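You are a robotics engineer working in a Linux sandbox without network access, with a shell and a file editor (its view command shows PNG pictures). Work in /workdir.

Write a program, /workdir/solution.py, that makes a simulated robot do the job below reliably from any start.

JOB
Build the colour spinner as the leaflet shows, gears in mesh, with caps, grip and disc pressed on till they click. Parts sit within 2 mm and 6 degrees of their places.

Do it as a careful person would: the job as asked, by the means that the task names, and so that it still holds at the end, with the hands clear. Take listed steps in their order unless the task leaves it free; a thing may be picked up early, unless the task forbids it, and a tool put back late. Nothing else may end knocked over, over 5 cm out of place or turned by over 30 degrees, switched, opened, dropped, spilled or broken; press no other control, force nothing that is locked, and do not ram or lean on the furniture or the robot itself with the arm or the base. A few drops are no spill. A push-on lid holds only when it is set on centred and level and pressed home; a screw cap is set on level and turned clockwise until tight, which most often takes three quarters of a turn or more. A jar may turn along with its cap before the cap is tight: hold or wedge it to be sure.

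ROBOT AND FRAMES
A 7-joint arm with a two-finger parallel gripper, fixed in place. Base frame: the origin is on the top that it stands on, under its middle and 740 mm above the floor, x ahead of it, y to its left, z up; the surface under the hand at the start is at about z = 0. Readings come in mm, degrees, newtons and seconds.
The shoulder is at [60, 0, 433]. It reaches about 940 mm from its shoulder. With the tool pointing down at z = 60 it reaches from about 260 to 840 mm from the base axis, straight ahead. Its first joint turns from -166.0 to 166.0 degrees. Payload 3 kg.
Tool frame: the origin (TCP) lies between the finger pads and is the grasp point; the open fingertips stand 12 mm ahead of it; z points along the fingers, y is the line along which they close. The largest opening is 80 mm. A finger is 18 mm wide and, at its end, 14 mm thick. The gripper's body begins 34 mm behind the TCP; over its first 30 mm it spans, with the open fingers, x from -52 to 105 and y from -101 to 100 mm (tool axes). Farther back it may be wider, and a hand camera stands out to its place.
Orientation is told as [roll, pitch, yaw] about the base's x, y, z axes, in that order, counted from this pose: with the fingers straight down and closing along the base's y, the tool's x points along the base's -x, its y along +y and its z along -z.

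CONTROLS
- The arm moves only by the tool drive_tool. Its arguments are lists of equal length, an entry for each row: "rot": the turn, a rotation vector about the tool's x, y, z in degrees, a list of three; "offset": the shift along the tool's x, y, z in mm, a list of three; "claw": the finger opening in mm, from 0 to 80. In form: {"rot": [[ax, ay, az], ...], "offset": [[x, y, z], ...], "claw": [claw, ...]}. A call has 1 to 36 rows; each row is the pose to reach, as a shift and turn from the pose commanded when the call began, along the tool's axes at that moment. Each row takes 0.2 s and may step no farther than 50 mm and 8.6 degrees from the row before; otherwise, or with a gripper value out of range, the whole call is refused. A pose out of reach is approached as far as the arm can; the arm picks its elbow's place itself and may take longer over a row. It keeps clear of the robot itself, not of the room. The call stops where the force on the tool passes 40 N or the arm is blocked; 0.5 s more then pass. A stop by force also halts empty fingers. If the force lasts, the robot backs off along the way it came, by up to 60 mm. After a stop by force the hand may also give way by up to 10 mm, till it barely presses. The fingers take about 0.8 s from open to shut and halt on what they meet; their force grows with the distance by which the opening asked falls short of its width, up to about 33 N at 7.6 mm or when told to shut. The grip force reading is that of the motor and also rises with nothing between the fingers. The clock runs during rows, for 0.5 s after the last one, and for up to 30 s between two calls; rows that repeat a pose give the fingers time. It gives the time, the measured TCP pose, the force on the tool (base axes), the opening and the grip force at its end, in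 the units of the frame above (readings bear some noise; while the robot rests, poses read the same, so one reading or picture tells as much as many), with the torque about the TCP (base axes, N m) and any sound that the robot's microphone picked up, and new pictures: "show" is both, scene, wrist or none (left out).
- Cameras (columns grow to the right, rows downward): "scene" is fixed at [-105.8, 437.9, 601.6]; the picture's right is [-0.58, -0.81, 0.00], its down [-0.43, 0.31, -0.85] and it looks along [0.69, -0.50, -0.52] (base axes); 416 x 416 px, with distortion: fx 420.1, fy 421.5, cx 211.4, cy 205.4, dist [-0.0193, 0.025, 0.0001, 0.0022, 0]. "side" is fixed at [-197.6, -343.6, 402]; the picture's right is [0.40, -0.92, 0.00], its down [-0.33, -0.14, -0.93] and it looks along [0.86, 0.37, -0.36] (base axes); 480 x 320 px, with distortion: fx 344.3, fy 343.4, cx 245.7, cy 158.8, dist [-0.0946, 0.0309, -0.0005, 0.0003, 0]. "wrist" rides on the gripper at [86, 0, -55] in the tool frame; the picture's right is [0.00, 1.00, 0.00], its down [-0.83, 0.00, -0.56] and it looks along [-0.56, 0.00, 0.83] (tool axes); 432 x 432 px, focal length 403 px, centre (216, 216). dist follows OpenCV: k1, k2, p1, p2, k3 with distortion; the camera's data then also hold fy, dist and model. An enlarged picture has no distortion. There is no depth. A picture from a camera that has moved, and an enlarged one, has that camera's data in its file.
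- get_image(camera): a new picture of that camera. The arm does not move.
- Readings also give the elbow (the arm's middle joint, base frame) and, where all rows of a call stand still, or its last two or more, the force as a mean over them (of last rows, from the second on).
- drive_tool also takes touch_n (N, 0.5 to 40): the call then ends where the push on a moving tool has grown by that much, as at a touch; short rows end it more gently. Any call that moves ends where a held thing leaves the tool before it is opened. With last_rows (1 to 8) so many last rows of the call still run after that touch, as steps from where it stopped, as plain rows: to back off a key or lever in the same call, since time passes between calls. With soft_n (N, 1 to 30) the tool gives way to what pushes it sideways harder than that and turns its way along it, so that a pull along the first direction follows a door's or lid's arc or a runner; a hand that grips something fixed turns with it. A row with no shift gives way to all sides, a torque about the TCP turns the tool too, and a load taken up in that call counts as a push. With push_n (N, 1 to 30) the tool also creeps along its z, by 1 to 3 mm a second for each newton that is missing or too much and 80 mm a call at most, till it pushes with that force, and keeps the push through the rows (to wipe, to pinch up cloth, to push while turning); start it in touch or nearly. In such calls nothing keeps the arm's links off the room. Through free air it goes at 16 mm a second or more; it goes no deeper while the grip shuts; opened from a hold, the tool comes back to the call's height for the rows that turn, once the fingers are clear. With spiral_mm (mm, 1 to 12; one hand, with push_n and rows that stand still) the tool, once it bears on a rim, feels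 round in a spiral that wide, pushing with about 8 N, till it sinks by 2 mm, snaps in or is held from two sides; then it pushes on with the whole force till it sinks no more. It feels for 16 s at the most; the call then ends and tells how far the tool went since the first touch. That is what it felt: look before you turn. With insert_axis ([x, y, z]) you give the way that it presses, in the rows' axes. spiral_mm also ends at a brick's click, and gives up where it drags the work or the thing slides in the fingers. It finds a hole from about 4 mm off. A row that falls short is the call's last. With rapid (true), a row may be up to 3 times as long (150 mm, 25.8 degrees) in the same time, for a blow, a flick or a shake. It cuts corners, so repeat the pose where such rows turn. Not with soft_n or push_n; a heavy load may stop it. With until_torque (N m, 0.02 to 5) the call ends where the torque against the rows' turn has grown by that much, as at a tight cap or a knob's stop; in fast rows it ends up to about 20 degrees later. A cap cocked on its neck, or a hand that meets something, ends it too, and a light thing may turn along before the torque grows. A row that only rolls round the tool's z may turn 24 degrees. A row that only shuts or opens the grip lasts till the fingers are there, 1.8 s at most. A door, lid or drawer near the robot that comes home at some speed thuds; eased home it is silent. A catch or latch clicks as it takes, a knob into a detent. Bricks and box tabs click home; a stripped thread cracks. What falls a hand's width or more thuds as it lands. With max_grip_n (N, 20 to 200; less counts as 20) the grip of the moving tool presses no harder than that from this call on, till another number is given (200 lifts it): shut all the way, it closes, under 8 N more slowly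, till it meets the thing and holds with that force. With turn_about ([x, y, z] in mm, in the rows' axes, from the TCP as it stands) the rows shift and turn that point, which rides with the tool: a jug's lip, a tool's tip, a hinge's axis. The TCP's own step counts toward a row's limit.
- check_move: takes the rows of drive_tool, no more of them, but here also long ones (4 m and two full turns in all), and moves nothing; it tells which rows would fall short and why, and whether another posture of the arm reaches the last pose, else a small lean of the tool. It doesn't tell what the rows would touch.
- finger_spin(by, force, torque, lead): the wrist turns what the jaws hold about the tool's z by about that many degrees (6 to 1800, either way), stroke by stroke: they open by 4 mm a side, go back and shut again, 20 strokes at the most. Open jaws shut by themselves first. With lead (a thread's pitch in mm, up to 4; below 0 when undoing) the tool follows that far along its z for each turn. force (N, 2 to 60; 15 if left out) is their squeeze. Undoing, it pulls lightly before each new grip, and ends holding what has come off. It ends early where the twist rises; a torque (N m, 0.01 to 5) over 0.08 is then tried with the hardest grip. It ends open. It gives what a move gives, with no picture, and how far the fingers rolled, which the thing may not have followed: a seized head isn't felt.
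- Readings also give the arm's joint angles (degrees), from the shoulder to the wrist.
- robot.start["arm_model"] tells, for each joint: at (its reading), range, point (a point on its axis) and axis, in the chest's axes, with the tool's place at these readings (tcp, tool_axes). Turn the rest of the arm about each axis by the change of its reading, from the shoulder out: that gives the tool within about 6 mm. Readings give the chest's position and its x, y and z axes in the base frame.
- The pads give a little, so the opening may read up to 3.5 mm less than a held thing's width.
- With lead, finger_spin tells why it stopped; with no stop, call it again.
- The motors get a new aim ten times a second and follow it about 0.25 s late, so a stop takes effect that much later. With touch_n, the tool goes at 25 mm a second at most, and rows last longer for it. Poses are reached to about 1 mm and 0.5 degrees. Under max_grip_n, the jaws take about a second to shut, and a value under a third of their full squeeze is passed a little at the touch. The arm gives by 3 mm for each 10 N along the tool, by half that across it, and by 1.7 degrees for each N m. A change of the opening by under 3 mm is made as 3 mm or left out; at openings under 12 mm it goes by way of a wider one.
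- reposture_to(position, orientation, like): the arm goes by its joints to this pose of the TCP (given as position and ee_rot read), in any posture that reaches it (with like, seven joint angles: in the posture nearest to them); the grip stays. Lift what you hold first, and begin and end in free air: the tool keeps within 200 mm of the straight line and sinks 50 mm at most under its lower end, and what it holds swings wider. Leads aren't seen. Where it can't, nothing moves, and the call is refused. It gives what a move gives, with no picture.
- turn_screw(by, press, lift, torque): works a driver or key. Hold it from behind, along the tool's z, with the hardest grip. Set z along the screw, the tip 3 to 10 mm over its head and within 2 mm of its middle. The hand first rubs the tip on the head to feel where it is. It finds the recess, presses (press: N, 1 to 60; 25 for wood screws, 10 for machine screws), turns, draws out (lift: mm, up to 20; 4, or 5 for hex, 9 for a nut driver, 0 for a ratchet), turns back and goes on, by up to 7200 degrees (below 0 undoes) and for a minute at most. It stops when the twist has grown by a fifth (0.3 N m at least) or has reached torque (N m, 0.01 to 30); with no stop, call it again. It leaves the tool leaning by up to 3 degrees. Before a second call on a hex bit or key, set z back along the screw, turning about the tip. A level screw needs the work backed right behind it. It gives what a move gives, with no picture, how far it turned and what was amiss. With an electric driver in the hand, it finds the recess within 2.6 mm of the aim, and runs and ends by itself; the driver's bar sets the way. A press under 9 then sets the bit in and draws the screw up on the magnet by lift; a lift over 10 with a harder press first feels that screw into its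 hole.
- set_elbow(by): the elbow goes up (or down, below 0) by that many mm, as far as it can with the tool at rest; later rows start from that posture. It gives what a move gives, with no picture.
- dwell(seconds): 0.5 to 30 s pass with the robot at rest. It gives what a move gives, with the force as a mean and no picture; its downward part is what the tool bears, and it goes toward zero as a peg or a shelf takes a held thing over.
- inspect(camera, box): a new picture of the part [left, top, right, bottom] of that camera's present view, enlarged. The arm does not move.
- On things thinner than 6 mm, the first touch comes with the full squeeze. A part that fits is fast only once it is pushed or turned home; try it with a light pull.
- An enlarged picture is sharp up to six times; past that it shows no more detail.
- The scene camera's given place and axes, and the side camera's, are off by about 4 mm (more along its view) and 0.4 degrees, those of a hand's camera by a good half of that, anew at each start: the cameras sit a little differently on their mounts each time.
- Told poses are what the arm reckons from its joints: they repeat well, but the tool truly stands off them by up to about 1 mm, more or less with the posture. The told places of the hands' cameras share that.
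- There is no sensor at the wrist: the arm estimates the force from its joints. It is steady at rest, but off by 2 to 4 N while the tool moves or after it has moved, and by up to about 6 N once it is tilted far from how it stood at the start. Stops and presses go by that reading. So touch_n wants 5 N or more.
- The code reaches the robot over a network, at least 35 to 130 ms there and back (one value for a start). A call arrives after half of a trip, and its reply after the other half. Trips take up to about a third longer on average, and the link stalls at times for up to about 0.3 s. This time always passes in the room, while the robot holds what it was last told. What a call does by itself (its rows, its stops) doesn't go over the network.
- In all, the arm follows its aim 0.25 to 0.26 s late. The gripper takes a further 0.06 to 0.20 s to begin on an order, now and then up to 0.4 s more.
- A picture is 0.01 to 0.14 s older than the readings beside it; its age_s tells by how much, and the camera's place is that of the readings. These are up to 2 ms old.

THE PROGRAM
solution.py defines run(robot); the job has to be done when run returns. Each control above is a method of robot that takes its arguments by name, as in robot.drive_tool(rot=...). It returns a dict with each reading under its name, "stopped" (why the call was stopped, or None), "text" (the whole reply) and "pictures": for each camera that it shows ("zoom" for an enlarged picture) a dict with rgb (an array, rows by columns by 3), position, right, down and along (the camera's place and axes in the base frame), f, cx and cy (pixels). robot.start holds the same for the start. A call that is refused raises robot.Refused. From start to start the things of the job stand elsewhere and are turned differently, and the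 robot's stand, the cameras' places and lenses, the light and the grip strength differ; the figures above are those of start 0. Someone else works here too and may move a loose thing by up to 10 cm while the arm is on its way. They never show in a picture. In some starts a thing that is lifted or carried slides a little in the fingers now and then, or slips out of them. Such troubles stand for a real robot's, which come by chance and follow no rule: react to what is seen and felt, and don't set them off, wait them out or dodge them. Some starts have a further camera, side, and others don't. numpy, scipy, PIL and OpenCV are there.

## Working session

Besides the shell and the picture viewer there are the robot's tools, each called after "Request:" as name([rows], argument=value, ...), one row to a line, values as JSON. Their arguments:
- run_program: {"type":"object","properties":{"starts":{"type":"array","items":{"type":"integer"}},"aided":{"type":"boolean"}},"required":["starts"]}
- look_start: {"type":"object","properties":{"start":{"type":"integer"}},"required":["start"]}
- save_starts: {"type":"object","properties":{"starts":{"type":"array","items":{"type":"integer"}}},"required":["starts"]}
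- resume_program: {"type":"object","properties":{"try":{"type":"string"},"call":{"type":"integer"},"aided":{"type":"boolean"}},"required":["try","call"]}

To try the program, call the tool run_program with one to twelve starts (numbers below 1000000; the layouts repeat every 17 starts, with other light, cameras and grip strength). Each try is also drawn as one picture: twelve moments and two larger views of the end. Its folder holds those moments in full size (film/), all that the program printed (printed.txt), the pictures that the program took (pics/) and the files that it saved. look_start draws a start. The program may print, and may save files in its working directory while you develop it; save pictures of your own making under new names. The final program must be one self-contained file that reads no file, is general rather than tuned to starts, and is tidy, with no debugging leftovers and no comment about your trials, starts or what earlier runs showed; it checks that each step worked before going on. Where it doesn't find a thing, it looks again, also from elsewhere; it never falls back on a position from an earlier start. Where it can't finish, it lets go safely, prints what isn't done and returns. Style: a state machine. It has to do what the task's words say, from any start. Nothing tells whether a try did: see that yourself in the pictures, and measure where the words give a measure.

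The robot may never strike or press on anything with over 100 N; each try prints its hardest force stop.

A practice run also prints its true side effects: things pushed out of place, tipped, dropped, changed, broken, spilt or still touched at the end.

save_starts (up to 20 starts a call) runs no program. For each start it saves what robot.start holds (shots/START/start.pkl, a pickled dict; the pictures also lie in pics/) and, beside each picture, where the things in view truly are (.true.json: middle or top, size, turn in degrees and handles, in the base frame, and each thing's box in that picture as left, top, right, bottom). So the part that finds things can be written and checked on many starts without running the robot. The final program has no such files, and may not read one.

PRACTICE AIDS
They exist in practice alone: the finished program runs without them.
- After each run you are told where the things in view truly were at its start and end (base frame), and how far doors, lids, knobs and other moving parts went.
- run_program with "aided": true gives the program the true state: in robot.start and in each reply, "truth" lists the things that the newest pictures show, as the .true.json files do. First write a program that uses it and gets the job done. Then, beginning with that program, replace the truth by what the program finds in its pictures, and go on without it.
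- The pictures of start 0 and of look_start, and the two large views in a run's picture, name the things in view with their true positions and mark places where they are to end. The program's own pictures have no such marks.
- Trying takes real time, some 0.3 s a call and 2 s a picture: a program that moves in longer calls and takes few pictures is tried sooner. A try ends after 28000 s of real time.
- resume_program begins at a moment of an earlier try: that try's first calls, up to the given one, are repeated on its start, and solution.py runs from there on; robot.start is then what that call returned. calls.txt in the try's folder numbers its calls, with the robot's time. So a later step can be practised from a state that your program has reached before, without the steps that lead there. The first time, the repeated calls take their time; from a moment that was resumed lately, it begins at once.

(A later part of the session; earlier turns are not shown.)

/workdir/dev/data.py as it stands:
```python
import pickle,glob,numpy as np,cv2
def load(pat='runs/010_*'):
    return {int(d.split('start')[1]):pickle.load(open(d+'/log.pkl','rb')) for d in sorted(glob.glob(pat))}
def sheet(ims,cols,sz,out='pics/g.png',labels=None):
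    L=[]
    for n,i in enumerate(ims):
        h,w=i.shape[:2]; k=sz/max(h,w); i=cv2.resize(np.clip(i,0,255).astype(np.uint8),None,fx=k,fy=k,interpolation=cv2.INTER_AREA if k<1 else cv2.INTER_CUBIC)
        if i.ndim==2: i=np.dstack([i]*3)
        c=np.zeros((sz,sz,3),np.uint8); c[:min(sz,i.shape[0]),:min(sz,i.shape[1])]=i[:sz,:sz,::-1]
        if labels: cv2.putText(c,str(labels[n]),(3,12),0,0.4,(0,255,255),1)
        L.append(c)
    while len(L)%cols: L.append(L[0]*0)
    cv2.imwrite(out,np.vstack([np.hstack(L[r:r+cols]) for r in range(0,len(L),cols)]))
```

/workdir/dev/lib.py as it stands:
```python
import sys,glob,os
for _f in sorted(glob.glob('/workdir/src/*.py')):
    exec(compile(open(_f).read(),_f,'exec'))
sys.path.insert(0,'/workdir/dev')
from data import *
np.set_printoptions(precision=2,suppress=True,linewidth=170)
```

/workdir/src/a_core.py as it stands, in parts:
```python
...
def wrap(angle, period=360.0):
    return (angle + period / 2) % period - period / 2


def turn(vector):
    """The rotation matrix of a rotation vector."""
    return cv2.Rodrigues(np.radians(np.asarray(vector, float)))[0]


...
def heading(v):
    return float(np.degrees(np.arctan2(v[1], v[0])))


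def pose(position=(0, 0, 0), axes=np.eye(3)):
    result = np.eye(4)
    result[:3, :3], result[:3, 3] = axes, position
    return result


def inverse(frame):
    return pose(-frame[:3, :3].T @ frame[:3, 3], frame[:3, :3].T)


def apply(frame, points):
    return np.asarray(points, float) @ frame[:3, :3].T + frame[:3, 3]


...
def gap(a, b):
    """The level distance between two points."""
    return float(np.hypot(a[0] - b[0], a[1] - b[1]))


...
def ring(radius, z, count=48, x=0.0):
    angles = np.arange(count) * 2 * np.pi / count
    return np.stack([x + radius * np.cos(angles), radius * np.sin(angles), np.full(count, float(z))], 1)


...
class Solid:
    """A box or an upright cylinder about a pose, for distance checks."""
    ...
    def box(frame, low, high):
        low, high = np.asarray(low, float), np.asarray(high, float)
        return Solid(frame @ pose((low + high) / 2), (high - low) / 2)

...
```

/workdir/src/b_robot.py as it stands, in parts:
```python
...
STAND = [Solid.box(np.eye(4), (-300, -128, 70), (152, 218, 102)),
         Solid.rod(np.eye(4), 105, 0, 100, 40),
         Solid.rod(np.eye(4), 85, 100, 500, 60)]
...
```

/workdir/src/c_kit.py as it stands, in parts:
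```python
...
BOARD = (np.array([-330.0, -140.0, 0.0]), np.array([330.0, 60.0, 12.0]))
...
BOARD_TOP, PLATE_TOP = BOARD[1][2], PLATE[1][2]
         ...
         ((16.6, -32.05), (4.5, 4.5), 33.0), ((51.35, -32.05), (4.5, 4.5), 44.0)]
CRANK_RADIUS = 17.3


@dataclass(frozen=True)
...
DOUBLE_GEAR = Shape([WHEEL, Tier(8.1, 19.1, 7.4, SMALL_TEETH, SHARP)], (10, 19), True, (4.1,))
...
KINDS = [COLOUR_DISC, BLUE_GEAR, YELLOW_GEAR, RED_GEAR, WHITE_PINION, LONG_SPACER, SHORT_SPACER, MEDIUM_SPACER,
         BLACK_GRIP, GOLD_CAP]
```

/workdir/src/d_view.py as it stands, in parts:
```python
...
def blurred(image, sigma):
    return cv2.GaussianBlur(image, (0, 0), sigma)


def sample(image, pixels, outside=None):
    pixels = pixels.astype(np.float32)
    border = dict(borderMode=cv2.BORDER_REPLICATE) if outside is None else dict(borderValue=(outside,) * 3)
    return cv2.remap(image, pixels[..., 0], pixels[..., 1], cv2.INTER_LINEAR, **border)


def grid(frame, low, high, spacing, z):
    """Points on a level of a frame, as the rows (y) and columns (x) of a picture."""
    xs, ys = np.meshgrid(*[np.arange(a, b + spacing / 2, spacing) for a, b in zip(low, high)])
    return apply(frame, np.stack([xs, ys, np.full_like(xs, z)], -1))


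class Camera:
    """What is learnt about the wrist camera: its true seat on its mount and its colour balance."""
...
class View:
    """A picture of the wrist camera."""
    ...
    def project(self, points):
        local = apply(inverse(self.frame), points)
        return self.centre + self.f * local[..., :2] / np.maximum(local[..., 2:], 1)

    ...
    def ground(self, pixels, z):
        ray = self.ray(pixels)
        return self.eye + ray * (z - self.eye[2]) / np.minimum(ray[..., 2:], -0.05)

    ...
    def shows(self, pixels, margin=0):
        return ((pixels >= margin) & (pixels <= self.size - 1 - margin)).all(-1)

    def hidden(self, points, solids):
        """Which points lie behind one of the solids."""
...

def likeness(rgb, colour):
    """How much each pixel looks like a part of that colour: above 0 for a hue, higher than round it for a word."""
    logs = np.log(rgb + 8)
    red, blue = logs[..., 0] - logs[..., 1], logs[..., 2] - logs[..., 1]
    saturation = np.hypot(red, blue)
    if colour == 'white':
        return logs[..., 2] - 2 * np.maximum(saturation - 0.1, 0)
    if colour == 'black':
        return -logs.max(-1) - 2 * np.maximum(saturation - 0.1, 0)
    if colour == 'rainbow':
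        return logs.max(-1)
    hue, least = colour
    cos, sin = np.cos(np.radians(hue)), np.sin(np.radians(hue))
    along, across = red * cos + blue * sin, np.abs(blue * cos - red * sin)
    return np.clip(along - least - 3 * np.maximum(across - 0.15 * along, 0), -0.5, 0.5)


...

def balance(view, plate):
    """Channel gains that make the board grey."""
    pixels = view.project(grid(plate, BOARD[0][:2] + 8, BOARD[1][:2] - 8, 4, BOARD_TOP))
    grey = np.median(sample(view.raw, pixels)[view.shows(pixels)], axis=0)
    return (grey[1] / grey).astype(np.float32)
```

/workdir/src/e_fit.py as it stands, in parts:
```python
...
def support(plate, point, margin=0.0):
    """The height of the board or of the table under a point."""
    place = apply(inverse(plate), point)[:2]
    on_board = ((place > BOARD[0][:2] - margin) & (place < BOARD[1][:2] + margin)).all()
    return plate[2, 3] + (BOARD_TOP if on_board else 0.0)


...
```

View /workdir/pics/h.png

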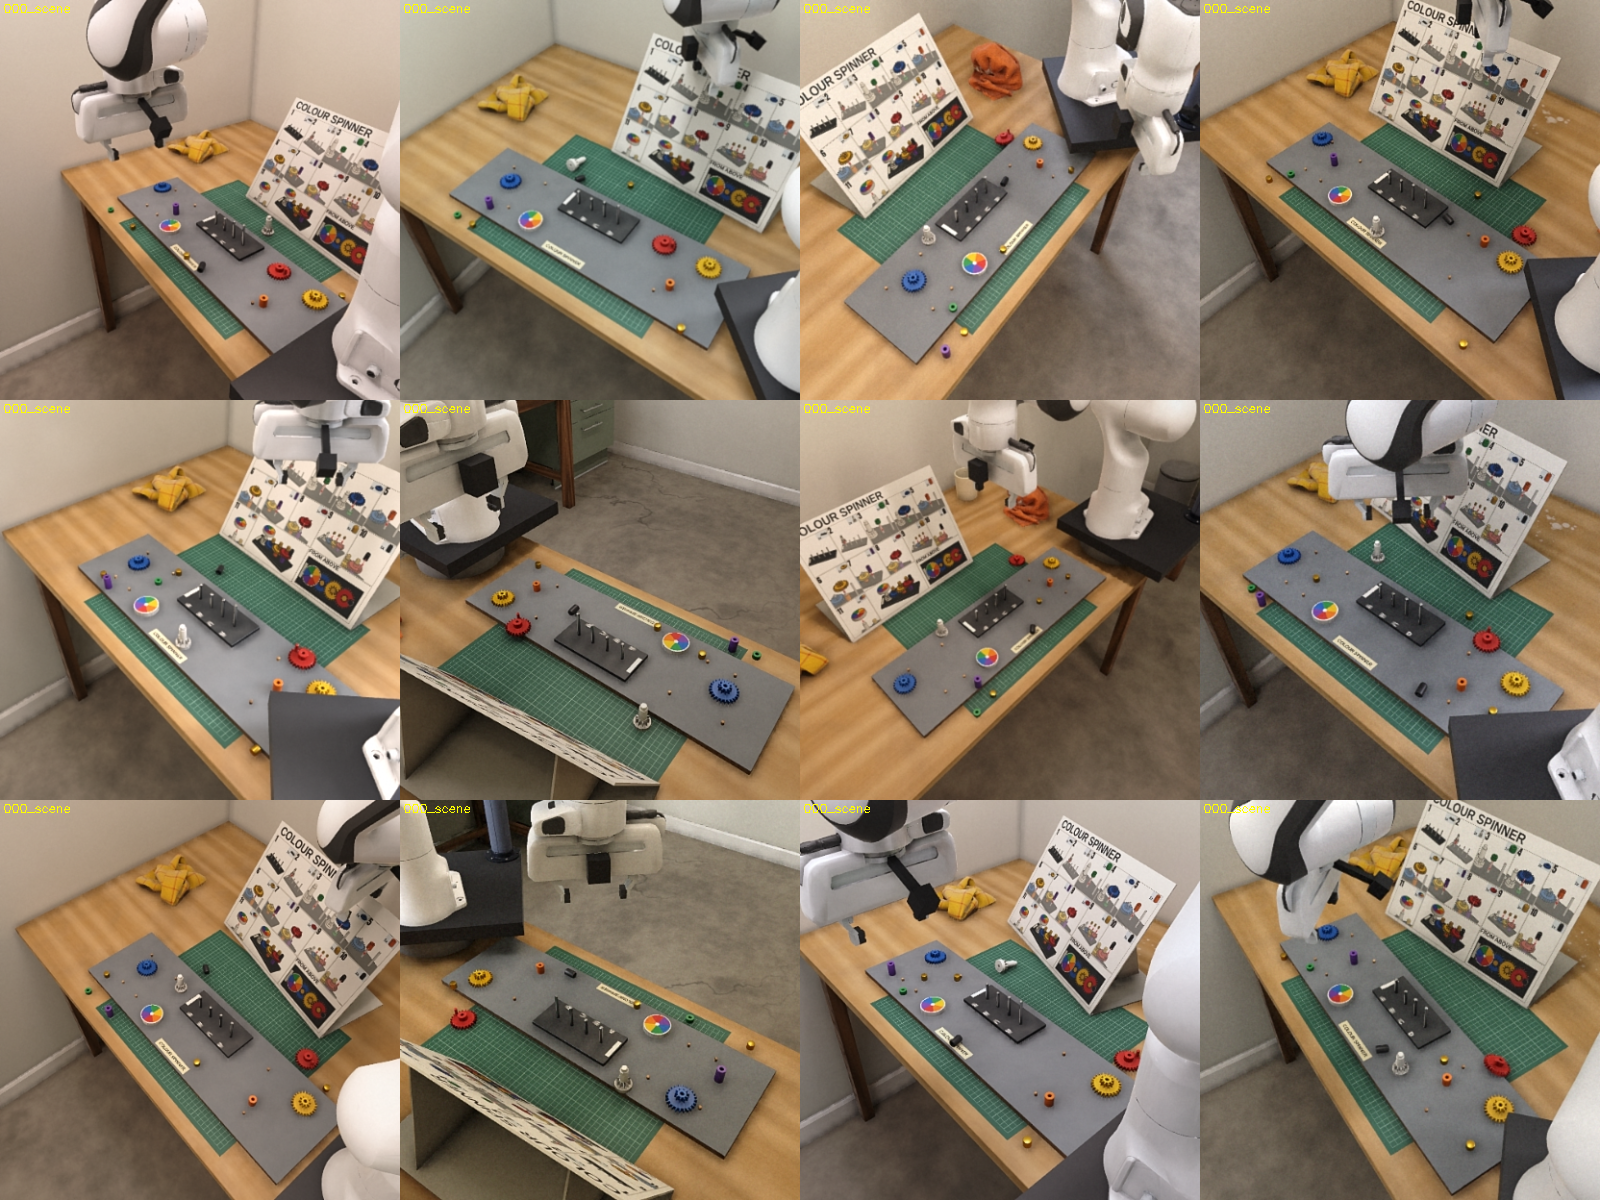

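```bash
cd /workdir && cat > src/f_spot.py <<'E'


# ---------------------------------------------------------------- spotting things from above

def spot_parts(view, plate, kinds):
    """Places where a patch stands out like one of the kinds of parts, as (kind, place), the clearest first."""
    spacing = 1.5
    points = grid(plate, (-450, -215), (450, 260), spacing, BOARD_TOP)
    pixels = view.project(points)
    rgb, shown = sample(view.rgb, pixels), view.shows(pixels, 3)
    spots = []
    for kind in kinds:
        shape = kind.shape
        core = 0.7 * shape.radius if shape.lies is None else min(0.6 * shape.radius, 6)
        middle = patch_mean(likeness(rgb, kind.colour), core / spacing)
        round_about = [np.roll(middle, offset[:2].astype(int), (0, 1))
                       for offset in np.round(ring((shape.size + core + 3) / spacing, 0, 12))]
        contrast = middle - np.sort(round_about, 0)[-4]
        if kind.colour == 'rainbow':
            logs = np.log(rgb + 8) - np.log(rgb + 8).mean(-1, keepdims=True)
            contrast = (patch_mean(np.linalg.norm(logs, axis=-1), core / spacing)
                        - np.linalg.norm(patch_mean(logs, core / spacing), axis=-1)) * 0.75
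        elif not isinstance(kind.colour, str):
            contrast = np.minimum(contrast, middle + 0.35)
        contrast = blurred(contrast * shown, 1.5)
        peaks = (contrast > 0.25) & (contrast == cv2.dilate(contrast, np.ones((int(2 * shape.size / spacing),) * 2)))
        for row, column in np.argwhere(peaks):
            height = support(plate, points[row, column]) + min(shape.height / 2, 12)
            spots.append((contrast[row, column], kind, view.ground(pixels[row, column], height)))
    return [(kind, place) for _, kind, place in sorted(spots, key=lambda spot: (kinds.index(spot[1]), -spot[0]))]


def patch_mean(image, radius):
    patch = cv2.getStructuringElement(cv2.MORPH_ELLIPSE, (2 * round(radius) + 1,) * 2).astype(np.float32)
    return cv2.filter2D(image, -1, patch / patch.sum())


def find_leaflet(views, plate):
    """The frame of the leaflet's lower edge, with y away from the plate, and how much of that edge was seen."""
    spacing, half = 2.0, int(LEAFLET_WIDTH / 4)
    papers = []
    for view in views:
        grey = board_grey(view, plate)[1]
        papers.append(np.clip((likeness(view.rgb, 'white') - np.log(grey + 8)) / 0.25, -1, 1).astype(np.float32))
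    template = np.zeros((10, 2 * half + 21), np.float32)
    template[:5, 10:-10], template[6:9, 10:-10], template[6:9, :9], template[6:9, -9:] = -1 / 5, 1 / 3, -1 / 3, -1 / 3
    best = (0.0, None)
    for yaw in np.arange(-30, 30.1, 1.0):
        frame = plate @ pose((0, 180, 0), turn(Z * yaw))
        points = grid(frame, (-500, -120), (500, 120), spacing, 0)
        plans = np.array([sample(paper, view.project(points), 0) for view, paper in zip(views, papers)])
        scores = cv2.matchTemplate(plans.sum(0) / np.maximum((plans != 0).sum(0), 1).astype(np.float32), template, cv2.TM_CCORR)
        _, score, _, (column, row) = cv2.minMaxLoc(scores / (4 * half))
        if score > best[0]:
            best = (score, pose(points[row + 5, column + half + 10], frame[:3, :3]))
    return best
E
python3 - <<'E'
s=open('src/d_view.py').read()
a=s.index("def balance(")
s=s[:a]+'''def board_grey(view, plate):
    """The colour of the board as the picture has it."""
    pixels = view.project(grid(plate, BOARD[0][:2] + 8, BOARD[1][:2] - 8, 4, BOARD_TOP))
    return np.median(sample(view.raw, pixels)[view.shows(pixels)], axis=0)
'''
open('src/d_view.py','w').write(s)
s=open('src/c_kit.py').read()
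s=s.replace("CRANK_RADIUS = 17.3\n","CRANK_RADIUS = 17.3\nLEAFLET_WIDTH, LEAFLET_LENGTH, LEAFLET_LEAN = 420.0, 300.0, 27.0\n")
open('src/c_kit.py','w').write(s)
E
cat > dev/t_spot.py <<'E'
exec(open('dev/lib.py').read())
import time
D=load(); CAL=pickle.load(open('dev/cal.pkl','rb'))
for s,d in D.items():
    cam=Camera(); cam.seat,cam.gains,P=CAL[s]
    V=[View(e['pic'],cam) for e in d['log'] if e['name']=='survey']
    t0=time.time(); sc,F=find_leaflet(V,P); t=[t for t in d['truth'] if 'leaflet' in t['name']][0]
    T=pose(t['centre'][:2]+[0],turn(Z*t['yaw']))@pose((0,-97,0))
    print(s,'leaflet %.2f'%sc,apply(inverse(T),F[:3,3]),'%.1f'%wrap(heading(F[:3,0])-t['yaw']),'%.1fs'%(time.time()-t0))
    LS=[Solid.box(F@pose(axes=turn(X*-27)),(-215,-5,0),(215,150,305))]
    parts=[t for t in d['truth'] if any(k in t['name'] for k in('pinion','spacer','gear','cap','grip','disc')) and 'plate' not in t['name'] and 'board' not in t['name']]
    got={}; false=[]
    for v in V:
        for k,p in spot_parts(v,P,KINDS):
            if v.hidden([p],STAND+LS)[0]: continue
            m=[i for i,t in enumerate(parts) if gap(t['centre'],p)<k.shape.size+3 and (t['name']==k.name or t['name']=='double gear' and k.shape is DOUBLE_GEAR)]
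            if m: got.setdefault(m[0],[]).append(round(gap(parts[m[0]]['centre'],p)))
            elif not any(gap(t['centre'],p)<26 and t['size'][0]>40 for t in parts): false.append(f"{k.name.split()[-1]}{np.round(apply(inverse(P),p)[:2]).astype(int)}")
    print('   missed',[(t['name'],np.round(apply(inverse(P),t['centre'])[:2])) for i,t in enumerate(parts) if i not in got],'err',[(parts[i]['name'][:6],g) for i,g in got.items() if max(g)>5],'false',false)
E
python3 dev/t_spot.py
```

```text
18 leaflet 1.00 [0.07 2.55 0.86] -0.2 0.3s
   missed [] err [('tall p', [15, 15]), ('long s', [6, 4]), ('crank ', [9, 9])] false ['gear[-452  199]', 'pinion[-324 -215]', 'pinion[-164 -215]', 'pinion[-230 -215]', 'pinion[-4 51]', 'pinion[-372  246]', 'pinion[-78   3]', 'pinion[-392 -155]', 'pinion[-413  -77]', 'pinion[-330  186]', 'grip[-261 -215]', 'grip[-306 -215]', 'grip[-216 -215]', 'grip[-153 -215]', 'grip[-132 -215]', 'grip[-17   0]', 'grip[-450 -208]', 'grip[ -94 -215]', 'grip[-52   0]', 'grip[ -1 190]', 'grip[-100  202]', 'cap[-449  220]', 'pinion[214 177]', 'pinion[166  44]', 'pinion[ 230 -215]', 'pinion[-79  -3]', 'pinion[-207  243]', 'pinion[ -96 -215]', 'pinion[  90 -215]', 'grip[ -54 -214]', 'grip[  75 -215]', 'grip[ 101 -215]', 'grip[  -6 -215]', 'grip[-134  118]', 'grip[-105 -215]', 'grip[ 140 -215]', 'grip[-76 -32]', 'grip[51  1]', 'grip[134 177]', 'grip[-96 202]', 'grip[ 29 187]', 'grip[-225  217]', 'pinion[299  33]', 'pinion[ 406 -215]', 'pinion[ 317 -123]', 'pinion[ 186 -215]', 'pinion[ 104 -215]', 'pinion[ 1 52]', 'pinion[365 144]', 'pinion[171  45]', 'grip[ 383 -215]', 'grip[16  1]', 'grip[ 323 -215]', 'grip[49  1]', 'grip[ 260 -215]', 'grip[318 -78]', 'grip[-17   1]', 'grip[393 240]', 'grip[ 123 -215]', 'grip[ 87 -18]', 'grip[132 178]']
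19 leaflet 0.88 [1.81 2.14 0.04] -0.1 0.3s
   missed [] err [('tall p', [3, 10]), ('long s', [6]), ('double', [24, 1]), ('crank ', [8, 4]), ('crank ', [4, 9])] false ['gear[-422  177]', 'pinion[-363  261]', 'pinion[-321 -215]', 'pinion[ -91 -124]', 'pinion[-78   0]', 'pinion[-223 -215]', 'pinion[-4 49]', 'pinion[-413  -77]', 'pinion[-371  -79]', 'pinion[-318  183]', 'pinion[-409 -149]', 'spacer[-451  170]', 'grip[-258 -215]', 'grip[-305 -215]', 'grip[-332 -215]', 'grip[-279 -163]', 'grip[-17  -2]', 'grip[-365 -199]', 'grip[-123 -215]', 'grip[ -72 -215]', 'grip[ -96 -215]', 'grip[   3 -214]', 'grip[-435 -203]', 'grip[-162 -215]', 'grip[-34 184]', 'grip[-53  -2]', 'grip[ -7 184]', 'cap[-384  180]', 'pinion[160 204]', 'pinion[199 205]', 'pinion[ 234 -215]', 'pinion[-237  247]', 'pinion[ -89 -126]', 'pinion[-79   0]', 'pinion[34 51]', 'pinion[-41  51]', 'grip[ 203 -215]', 'grip[  24 -215]', 'grip[ 147 -215]', 'grip[ 128 -215]', 'grip[209  66]', 'grip[   3 -215]', 'grip[  56 -215]', 'grip[-105 -215]', 'grip[-75 -34]', 'grip[  77 -215]', 'grip[-134 -215]', 'grip[-48 184]', 'grip[-21 186]', 'grip[ 224 -129]', 'grip[ -35 -142]', 'grip[   1 -142]', 'grip[-126   41]', 'grip[-90 183]', 'pinion[198 205]', 'pinion[168 204]', 'pinion[-16 192]', 'pinion[302  45]', 'pinion[ 304 -215]', 'pinion[ 242 -215]', 'pinion[-6 49]', 'pinion[450 136]', 'pinion[261  55]', 'spacer[416 250]', 'grip[ 199 -215]', 'grip[ 118 -215]', 'grip[ 279 -215]', 'grip[210  63]', 'grip[51 -2]', 'grip[17 -2]', 'grip[395 240]', 'grip[  87 -215]', 'grip[   7 -142]']
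21 leaflet 0.84 [0.03 2.5  0.76] -0.3 0.3s
   missed [('axle cap', array([ 259., -149.]))] err [('colour', [4, 7]), ('double', [3, 11]), ('tall p', [10, 20])] false ['gear[-452  189]', 'pinion[-324 -215]', 'pinion[-359  258]', 'pinion[-7 52]', 'pinion[-80   0]', 'pinion[-413  -77]', 'pinion[ -72 -215]', 'pinion[-450  240]', 'pinion[-372  -77]', 'pinion[-53  51]', 'pinion[-291 -120]', 'pinion[ -46 -124]', 'pinion[-402 -149]', 'grip[-260 -214]', 'grip[-306 -215]', 'grip[ -39 -211]', 'grip[-173 -212]', 'grip[-357 -202]', 'grip[-17   1]', 'grip[-129 -215]', 'grip[-417 -211]', 'grip[-53   1]', 'grip[-450  223]', 'grip[-239 -129]', 'grip[-212  199]', 'grip[-109  193]', 'cap[-389  180]', 'cap[-451  204]', 'pinion[226  45]', 'pinion[ 225 -215]', 'pinion[ -93 -215]', 'pinion[ 164 -215]', 'pinion[ -48 -215]', 'pinion[-79  -3]', 'grip[ -39 -214]', 'grip[ 237 -211]', 'grip[-131 -200]', 'grip[-231 -202]', 'grip[  17 -215]', 'grip[  -6 -215]', 'grip[-78 -34]', 'grip[51  1]', 'grip[164  61]', 'grip[213  64]', 'grip[-224  204]', 'grip[-119 -129]', 'pinion[-18 196]', 'pinion[299  33]', 'pinion[234  44]', 'pinion[-10  51]', 'pinion[ 105 -215]', 'pinion[ 266 -215]', 'pinion[ 306 -215]', 'pinion[ 186 -215]', 'pinion[406 145]', 'pinion[292 148]', 'pinion[300 214]', 'pinion[348 147]', 'grip[ 257 -209]', 'grip[14  0]', 'grip[211  64]', 'grip[49  0]', 'grip[390 237]', 'grip[ -14 -199]', 'grip[160  61]', 'grip[86 28]', 'grip[ 86 -16]']
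22 leaflet 0.90 [-0.01  0.44  0.49] -0.1 0.3s
   missed [] err [('colour', [6, 8]), ('double', [4, 6]), ('tall p', [6, 12]), ('long s', [6, 10]), ('double', [27, 1]), ('crank ', [8, 6])] false ['gear[-422  182]', 'pinion[-324 -215]', 'pinion[ -91 -126]', 'pinion[-141 -121]', 'pinion[-80   0]', 'pinion[ -51 -215]', 'pinion[-396 -215]', 'pinion[-397  239]', 'pinion[-332  188]', 'pinion[-4 51]', 'pinion[-414  -77]', 'pinion[-369  -77]', 'grip[-306 -215]', 'grip[-333 -215]', 'grip[ -96 -215]', 'grip[ -49 -215]', 'grip[-201 -155]', 'grip[-124 -215]', 'grip[-219 -169]', 'grip[-17  -2]', 'grip[-53   0]', 'grip[-444 -202]', 'grip[-218  151]', 'grip[-177 -215]', 'cap[-454  211]', 'cap[-386  185]', 'pinion[122 204]', 'pinion[ 234 -215]', 'pinion[-127 -123]', 'pinion[210  49]', 'pinion[ -91 -126]', 'pinion[ -72 -215]', 'pinion[-80  -3]', 'pinion[-111 -215]', 'grip[ 123 -215]', 'grip[ 212 -215]', 'grip[ -56 -215]', 'grip[-108 -215]', 'grip[ -39 -215]', 'grip[ -12 -215]', 'grip[-76 -34]', 'grip[-213  153]', 'grip[-144   63]', 'grip[50  0]', 'grip[149  76]', 'grip[203  61]', 'grip[-129  163]', 'grip[-156  160]', 'grip[ -54 -133]', 'grip[-87 168]', 'grip[-75  35]', 'grip[-117 -130]', 'pinion[118 204]', 'pinion[ 315 -123]', 'pinion[301  46]', 'pinion[ 356 -215]', 'pinion[234  48]', 'pinion[  94 -215]', 'pinion[-9 51]', 'pinion[ 220 -215]', 'pinion[405 141]', 'pinion[ 180 -215]', 'pinion[304 208]', 'pinion[295 144]', 'pinion[108  41]', 'spacer[451 239]', 'grip[ 260 -215]', 'grip[ 329 -215]', 'grip[ 117 -215]', 'grip[ 205 -215]', 'grip[16  0]', 'grip[49  0]', 'grip[ 86 -22]', 'grip[393 240]', 'grip[178  82]', 'grip[86 26]', 'grip[199  61]']
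28 leaflet 0.93 [-0.94  1.62  0.34] 0.0 0.3s
   missed [] err [('colour', [5, 6]), ('tall p', [12, 11]), ('crank ', [6, 10])] false ['disc[-325  -34]', 'gear[-449  194]', 'pinion[  2 186]', 'pinion[-4 51]', 'pinion[-339 -215]', 'pinion[-78  -3]', 'pinion[-372  -79]', 'pinion[-407 -149]', 'pinion[-307   26]', 'pinion[-427  248]', 'pinion[-412  -77]', 'pinion[-394  -23]', 'grip[-309 -214]', 'grip[-272 -215]', 'grip[ -78 -215]', 'grip[-17   0]', 'grip[-438 -203]', 'grip[-52   0]', 'grip[-129 -215]', 'grip[-216  133]', 'cap[-384  182]', 'cap[-449  209]', 'pinion[ 15 188]', 'pinion[229  44]', 'pinion[ 232 -215]', 'pinion[-79  -5]', 'pinion[48 51]', 'grip[  54 -215]', 'grip[ 200 -215]', 'grip[ 141 -215]', 'grip[ -98 -215]', 'grip[ -72 -215]', 'grip[213  84]', 'grip[-76 -34]', 'grip[-212  133]', 'grip[159  61]', 'grip[  95 -215]', 'grip[51  0]', 'grip[-181  -13]', 'grip[-233 -212]', 'grip[173  38]', 'grip[  -6 -142]', 'grip[-117 -130]', 'pinion[ 415 -215]', 'pinion[299  33]', 'pinion[237  46]', 'pinion[-9 49]', 'pinion[424 142]', 'pinion[ 232 -215]', 'pinion[337 142]', 'pinion[ 114 -215]', 'spacer[416 248]', 'grip[ 193 -215]', 'grip[ 145 -215]', 'grip[ 258 -215]', 'grip[ 330 -215]', 'grip[ 384 -215]', 'grip[ 435 -215]', 'grip[14  0]', 'grip[49  0]', 'grip[395 240]', 'grip[-17   0]', 'grip[  20 -136]']
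31 leaflet 0.85 [-0.6   1.12  0.67] 0.4 0.3s
   missed [] err [('tall p', [14, 17]), ('long s', [6, 9]), ('crank ', [4, 6])] false ['gear[-452  189]', 'pinion[-361  260]', 'pinion[-324 -215]', 'pinion[-7 52]', 'pinion[-78   3]', 'pinion[-412  -76]', 'pinion[-371  -77]', 'pinion[-52  52]', 'pinion[-411 -149]', 'grip[-306 -215]', 'grip[-332 -215]', 'grip[-109 -214]', 'grip[-257 -215]', 'grip[-152 -140]', 'grip[-365 -200]', 'grip[-17   1]', 'grip[-53   1]', 'grip[-133 -215]', 'grip[-450  222]', 'grip[-429 -205]', 'grip[-221 -176]', 'grip[   0 -140]', 'grip[ -9 171]', 'cap[-387  182]', 'cap[-454  203]', 'pinion[-228   44]', 'pinion[ 234 -215]', 'pinion[-79  -2]', 'pinion[ -96 -215]', 'pinion[-226  112]', 'grip[ 231 -215]', 'grip[ 216 -215]', 'grip[-156  127]', 'grip[51  1]', 'grip[-111 -215]', 'grip[-76 -34]', 'grip[ -45 -215]', 'grip[ 122 -215]', 'grip[ -65 -215]', 'grip[ -20 -215]', 'grip[-149 -140]', 'grip[-239 -208]', 'grip[-132 -211]', 'grip[-75  33]', 'pinion[ 87 174]', 'pinion[299  32]', 'pinion[ 363 -215]', 'pinion[ 405 -215]', 'pinion[ 315 -123]', 'pinion[ 291 -215]', 'pinion[-9 49]', 'pinion[ 228 -215]', 'pinion[248  42]', 'pinion[415 139]', 'pinion[ 107 -215]', 'spacer[416 251]', 'grip[ 386 -215]', 'grip[ 338 -215]', 'grip[ 257 -215]', 'grip[ 207 -215]', 'grip[  81 -200]', 'grip[14 -2]', 'grip[49 -2]', 'grip[ -17 -208]', 'grip[395 240]', 'grip[378 184]', 'grip[  -6 -142]', 'grip[222  84]', 'grip[ 86 -21]']
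32 leaflet 0.98 [-0.38  1.7   0.73] 0.3 0.3s
   missed [] err [('double', [2, 12]), ('tall p', [4, 10]), ('long s', [9]), ('axle c', [1, 6]), ('double', [25, 1]), ('crank ', [7, 8])] false ['gear[-422  182]', 'pinion[-322 -215]', 'pinion[-162 -215]', 'pinion[-216 -215]', 'pinion[-78   6]', 'pinion[-364  260]', 'pinion[-4 52]', 'pinion[-412  -77]', 'pinion[-330  187]', 'pinion[-50  52]', 'pinion[-412 -149]', 'pinion[-370  -77]', 'grip[-258 -215]', 'grip[-303 -215]', 'grip[-218 -215]', 'grip[-335 -215]', 'grip[-150 -215]', 'grip[-132 -215]', 'grip[ -42 -215]', 'grip[ -72 -215]', 'grip[-17   0]', 'grip[-440 -202]', 'grip[-216 -175]', 'grip[-278 -135]', 'grip[-52   1]', 'grip[-18 165]', 'grip[-85 -31]', 'cap[-454  207]', 'cap[-386  185]', 'pinion[-79  -3]', 'pinion[-120 -215]', 'grip[ 210 -215]', 'grip[ 186 -215]', 'grip[  45 -215]', 'grip[ -66 -215]', 'grip[-76 -32]', 'grip[-127   26]', 'grip[  17 -215]', 'grip[-104 -215]', 'grip[186  61]', 'grip[  -9 -215]', 'grip[51  0]', 'grip[  84 -215]', 'grip[-96 172]', 'grip[ -38 -215]', 'grip[-230  210]', 'grip[-101 -130]', 'grip[-117 -130]', 'grip[  0 160]', 'pinion[218 145]', 'pinion[301  32]', 'pinion[ 317 -123]', 'pinion[-7 49]', 'pinion[369 141]', 'pinion[408 142]', 'spacer[416 248]', 'grip[ 384 -215]', 'grip[222 109]', 'grip[ 264 -215]', 'grip[16 -2]', 'grip[51 -2]', 'grip[ 338 -215]', 'grip[217  61]', 'grip[395 238]', 'grip[190  61]', 'grip[ 87 -19]']
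33 leaflet 0.95 [-0.18  0.38  0.55] -0.1 0.3s
   missed [('axle cap', array([ 290., -172.]))] err [('colour', [5, 7]), ('double', [1, 27]), ('crank ', [7, 9]), ('crank ', [12, 3]), ('tall p', [12, 20])] false ['gear[-419  183]', 'pinion[-322 -215]', 'pinion[ -3 198]', 'pinion[-5 51]', 'pinion[-180 -215]', 'pinion[-78   0]', 'pinion[-342  187]', 'pinion[-412  -77]', 'pinion[-375  -77]', 'pinion[-394 -152]', 'pinion[-406  256]', 'grip[-258 -215]', 'grip[-308 -215]', 'grip[-335 -215]', 'grip[-174 -215]', 'grip[-17  -2]', 'grip[ -3 189]', 'grip[-57 193]', 'grip[-34 192]', 'grip[-129  198]', 'grip[-411 -200]', 'cap[-454  214]', 'pinion[-79  -3]', 'pinion[ 231 -215]', 'pinion[-126 -215]', 'pinion[ 173 -215]', 'pinion[-159 -123]', 'grip[  53 -215]', 'grip[ -95 -215]', 'grip[-76 -32]', 'grip[ -47 -215]', 'grip[213  88]', 'grip[-42 193]', 'grip[-69 195]', 'grip[-170   -6]', 'grip[ 113 -215]', 'grip[51  0]', 'grip[-76  33]', 'grip[-102 -130]', 'grip[-117 -130]', 'grip[179  63]', 'pinion[299  32]', 'pinion[-6 51]', 'pinion[ 159 -215]', 'pinion[ 230 -215]', 'pinion[  99 -215]', 'pinion[321 206]', 'pinion[407 143]', 'pinion[366 142]', 'pinion[296 142]', 'grip[16  0]', 'grip[49  0]', 'grip[183  64]', 'grip[ 282 -215]', 'grip[393 240]', 'grip[ 87 -10]', 'grip[87  7]']
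```

```bash
cd /workdir && python3 - <<'E'
s=open('src/d_view.py').read()
a=s.index("def likeness("); b=s.index("    hue, least = colour")
s=s[:a]+'''def likeness(rgb, colour, grey=100.0):
    """How much each pixel looks like a part of that colour: above 0 where it does. Grey is the board's brightness."""
    logs = np.log((rgb + 8) / np.float32(grey + 8))
    red, blue = logs[..., 0] - logs[..., 1], logs[..., 2] - logs[..., 1]
    tint = 2 * np.maximum(np.hypot(red, blue) - 0.12, 0)
    if colour == 'white':
        return logs[..., 2] - tint
    if colour == 'black':
        return -logs.max(-1) - tint - 0.3
    if colour == 'rainbow':
        return logs.max(-1)
'''+s[b:]
open('src/d_view.py','w').write(s)
s=open('src/f_spot.py').read()
a=s.index("def spot_parts("); b=s.index("def patch_mean")
s=s[:a]+'''def spot_parts(view, plate, kinds, blockers):
    """Places where a patch stands out like one of the kinds of parts, as (contrast, kind, place)."""
    spacing, border = 1.5, 40
    points = grid(plate, (-500, -260), (500, 300), spacing, BOARD_TOP)
    pixels = view.project(points)
    rgb, grey = sample(view.rgb, pixels), board_grey(view, plate)[1]
    inner = (slice(border, -border),) * 2
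    spots = []
    for kind in kinds:
        shape = kind.shape
        core = 0.7 * shape.radius if shape.lies is None else min(0.6 * shape.radius, 6)
        if kind.colour == 'rainbow':
            hues = np.log(rgb + 8) - np.log(rgb + 8).mean(-1, keepdims=True)
            contrast = (patch_mean(np.linalg.norm(hues, axis=-1), core / spacing)
                        - np.linalg.norm(patch_mean(hues, core / spacing), axis=-1) - 0.1)
        else:
            middle = patch_mean(likeness(rgb, kind.colour, grey), core / spacing)
            offsets = np.round(ring((shape.size + core + 3) / spacing, 0, 12)[:, :2]).astype(int)
            round_about = np.sort([np.roll(middle, offset, (0, 1)) for offset in offsets], 0)
            contrast = np.minimum(middle - round_about[-4], middle + 0.25)
        contrast = blurred(contrast * view.shows(pixels, 3), 1.5)
        peaks = contrast == cv2.dilate(contrast, np.ones((int(2 * shape.size / spacing),) * 2))
        for row, column in np.argwhere((peaks & (contrast > 0.2))[inner]) + border:
            place = view.ground(pixels[row, column], support(plate, points[row, column]) + 0.6 * shape.height)
            if not view.hidden([place], blockers)[0]:
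                spots.append((float(contrast[row, column]), kind, place))
    return spots


'''+s[b:]
s=s.replace('''        grey = board_grey(view, plate)[1]
        papers.append(np.clip((likeness(view.rgb, 'white') - np.log(grey + 8)) / 0.25, -1, 1).astype(np.float32))
''','''        papers.append(np.clip(4 * likeness(view.rgb, 'white', board_grey(view, plate)[1]), -1, 1))
''')
open('src/f_spot.py','w').write(s)
E
cat > dev/t_spot.py <<'E'
exec(open('dev/lib.py').read())
import time
D=load(); CAL=pickle.load(open('dev/cal.pkl','rb'))
for s,d in D.items():
    cam=Camera(); cam.seat,cam.gains,P=CAL[s]
    E=[e for e in d['log'] if e['name']=='survey']; V=[View(e['pic'],cam) for e in E]
    t0=time.time(); sc,F=find_leaflet(V,P)
    LS=[Solid.box(F@pose(axes=turn(X*-27)),(-215,-5,0),(215,150,305)),Solid.box(P,(-88,-41,0),(88,41,30))]
    parts=[t for t in d['truth'] if any(k in t['name'] for k in('pinion','spacer','gear','cap','grip','disc')) and 'plate' not in t['name'] and 'board' not in t['name']]
    got={}; false={}
    for v,e in zip(V,E):
        FB=[Solid.box(e['at'],(-12,s_*53-15,-34),(12,s_*53+15,14)) for s_ in(-1,1)]
        for c,k,p in spot_parts(v,P,KINDS,STAND+LS+FB):
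            m=[i for i,t in enumerate(parts) if gap(t['centre'],p)<k.shape.size+3 and (t['name']==k.name or t['name']=='double gear' and k.shape is DOUBLE_GEAR)]
            if m: got.setdefault(m[0],[]).append((round(c,2),round(gap(parts[m[0]]['centre'],p))))
            elif not any(gap(t['centre'],p)<26 and t['size'][0]>40 for t in parts): false.setdefault(k.name[-6:],[]).append((round(c,2),*np.round(apply(inverse(P),p)[:2]).astype(int).tolist()))
    print(s,'%.2f'%sc,'missed',[(t['name'],np.round(apply(inverse(P),t['centre'])[:2])) for i,t in enumerate(parts) if i not in got],' '.join(parts[i]['name'][-4:]+':%.2f/%d'%max(g) for i,g in got.items()))
    print('    ',{k:(len(f),sorted(f)[-2:]) for k,f in false.items()})
E
python3 dev/t_spot.py
```

```text
18 1.00 missed [] disc:0.46/6 gear:0.67/1 nion:0.77/19 acer:0.69/7 acer:0.48/2 grip:0.82/10  cap:0.41/3  cap:0.47/4 gear:0.75/4 acer:0.50/3 gear:0.44/2  cap:0.35/2
     {'w gear': (1, [(0.74, -415, 184)]), 'pinion': (21, [(0.7, 136, 190), (0.73, 41, 193)]), 'le cap': (2, [(0.21, -387, 186), (0.21, -381, 175)]), 'k grip': (1, [(0.2, -111, -66)])}
19 0.88 missed [] disc:0.46/6 gear:0.66/3 nion:0.53/3 acer:0.66/3 acer:0.60/1  cap:0.61/0  cap:0.40/1 gear:0.75/5 acer:0.45/3 grip:0.55/9  cap:0.55/0 gear:0.57/0
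     {'pinion': (16, [(0.7, -19, 193), (0.73, 73, 203)]), 'le cap': (1, [(0.66, -384, 180)]), 'k grip': (4, [(0.46, 211, 62), (0.52, 207, 65)])}
21 0.84 missed [('axle cap', array([ 259., -149.]))] disc:0.47/5 gear:0.62/12 acer:0.67/5 acer:0.58/1 grip:0.81/8  cap:0.53/1  cap:0.62/0 gear:0.75/6 nion:0.43/5 acer:0.50/3 gear:0.52/2
     {'pinion': (19, [(0.71, -78, 198), (0.77, 14, 199)]), 'k grip': (3, [(0.2, 160, 61), (0.23, 214, 62)])}
22 0.89 missed [] disc:0.50/6 gear:0.69/5 nion:0.83/2 acer:0.62/5 acer:0.45/2  cap:0.49/2  cap:0.60/1 gear:0.47/1 gear:0.75/6 acer:0.49/4 grip:0.83/6  cap:0.50/1
     {'w gear': (1, [(0.7, -419, 181)]), 'pinion': (21, [(0.66, 0, 184), (0.69, -87, 174)]), 'spacer': (1, [(0.21, -387, 169)]), 'k grip': (4, [(0.27, 201, 61), (0.38, -141, 64)]), 'le cap': (1, [(0.49, -385, 184)])}
28 0.93 missed [] disc:0.49/6 gear:0.66/3 acer:0.70/3 acer:0.63/1  cap:0.62/2 gear:0.75/4 nion:0.42/5 acer:0.43/2 grip:0.78/10  cap:0.58/0 gear:0.50/3  cap:0.51/0
     {'r disc': (1, [(0.25, -325, -34)]), 'w gear': (1, [(0.69, -419, 181)]), 'pinion': (19, [(0.62, -159, 151), (0.72, -149, 152)]), 'k grip': (4, [(0.26, -315, -12), (0.3, -181, -13)]), 'le cap': (1, [(0.62, -384, 181)])}
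31 0.85 missed [] disc:0.49/5 gear:0.67/7 nion:0.74/18 acer:0.65/4 acer:0.47/2  cap:0.55/2 gear:0.75/7 acer:0.44/1 grip:0.60/3  cap:0.60/0 gear:0.52/1  cap:0.53/2
     {'w gear': (1, [(0.56, -422, 180)]), 'pinion': (16, [(0.62, -4, 176), (0.64, -15, 181)]), 'spacer': (1, [(0.21, -387, 170)]), 'k grip': (2, [(0.33, -148, -139), (0.4, -152, -135)])}
32 0.98 missed [] disc:0.48/5 gear:0.61/2 nion:0.48/3 acer:0.65/4 acer:0.50/1  cap:0.51/1 gear:0.75/5 acer:0.39/2 grip:0.98/9  cap:0.44/2 gear:0.47/2  cap:0.41/2
     {'pinion': (19, [(0.72, 41, 164), (0.77, 1, 173)]), 'k grip': (6, [(0.34, -278, -134), (0.38, 219, 61)]), 'le cap': (1, [(0.48, -385, 184)])}
33 0.95 missed [('axle cap', array([ 290., -172.]))] disc:0.50/6 gear:0.64/1 acer:0.68/3 acer:0.60/2 grip:0.91/9  cap:0.58/3 gear:0.73/4 nion:0.47/6 acer:0.55/5  cap:0.53/2 gear:0.52/1
     {'w gear': (1, [(0.74, -415, 183)]), 'pinion': (18, [(0.7, 1, 197), (0.72, 97, 196)]), 'le cap': (1, [(0.23, -379, 175)]), 'k grip': (3, [(0.3, -169, -6), (0.43, 184, 64)])}
```

```bash
cd /workdir && python3 - <<'E'
import pickle
st=pickle.load(open('shots/0/start.pkl','rb'))
print(st['arm_model']['range'], st.keys())
print(st['text'][:900])
E
grep -h -i -m3 "blocked\|touch" runs/008_start0/printed.txt runs/006_start0/printed.txt | cut -c1-400; head -c 1500 runs/008_start0/calls.txt; ls runs/008_start0
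```

```text
[[-164.0, 164.0], [-99.0, 99.0], [-164.0, 164.0], [6.0, 174.0], [-164.0, 164.0], [-33.0, 179.0], [-209.0, 119.0]] dict_keys(['stopped', 'text', 'time', 'position', 'ee_rot', 'contact_force', 'moment', 'opening', 'grasp_force', 'joint angles', 'elbow', 'chest position', 'chest axes', 'pictures', 'arm_model'])
time: 0.0
position: [510.9, 150.7, 298.1]
ee_rot: [0.0, -0.1, 0.1]
contact_force: [0.0, 0.0, 0.0]
moment: [0.0, 0.0, 0.0]
opening: 80.1
grasp_force: 0.0
joint angles: [18.4, -0.4, 0.1, 141.1, 0.0, 39.3, 18.4]
elbow: [135.9, 25.0, 749.9]
chest position: [-0.1, -0.1, 432.9]
chest axes: [[1.0, 0.0, 0.0], [0.0, 1.0, 0.0], [0.0, 0.0, 1.0]]
1 1.4 s drive_tool
2 3.6 s drive_tool
3 4.6 s drive_tool
4 6.1 s drive_tool
5 6.2 s inspect
6 7.2 s drive_tool
7 7.4 s inspect
8 8.6 s drive_tool
9 10.0 s drive_tool
10 11.1 s drive_tool
11 11.9 s drive_tool
12 13.1 s drive_tool
13 14.5 s drive_tool
14 15.6 s drive_tool
15 16.4 s drive_tool
16 18.6 s drive_tool
17 19.9 s drive_tool
18 21.3 s drive_tool
19 21.4 s inspect
20 22.4 s drive_tool
21 22.6 s inspect
22 24.0 s drive_tool
23 26.4 s drive_tool
24 27.6 s drive_tool
25 28.4 s drive_tool
26 31.1 s drive_tool
27 31.2 s inspect
28 32.5 s drive_tool
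29 33.5 s drive_tool
30 34.5 s drive_tool
31 36.7 s drive_tool
32 38.1 s drive_tool
33 39.5 s drive_tool
34 39.6 s inspect
35 40.6 s drive_tool
36 40.8 s inspect
37 42.0 s drive_tool
38 44.0 s drive_tool
39 45.2 s drive_tool
40 46.1 s drive_tool
41 48.1 s drive_tool
42 48.3 s inspect
43 49.5 s drive_tool
44 50.5 s drive_tool
45 51.5 s drive_tool
46 53.6 s drive_tool
47 54.9 s drive_tool
48 56.1 s drive_tool
49 56.2 s inspect
50 57.2 s drive_tool
51 57.4 s inspect
52 58.6 s drive_tool
53 58.7 s inspect
calls.txt
film
film.png
log.pkl
pics
printed.txt
solution.py
```

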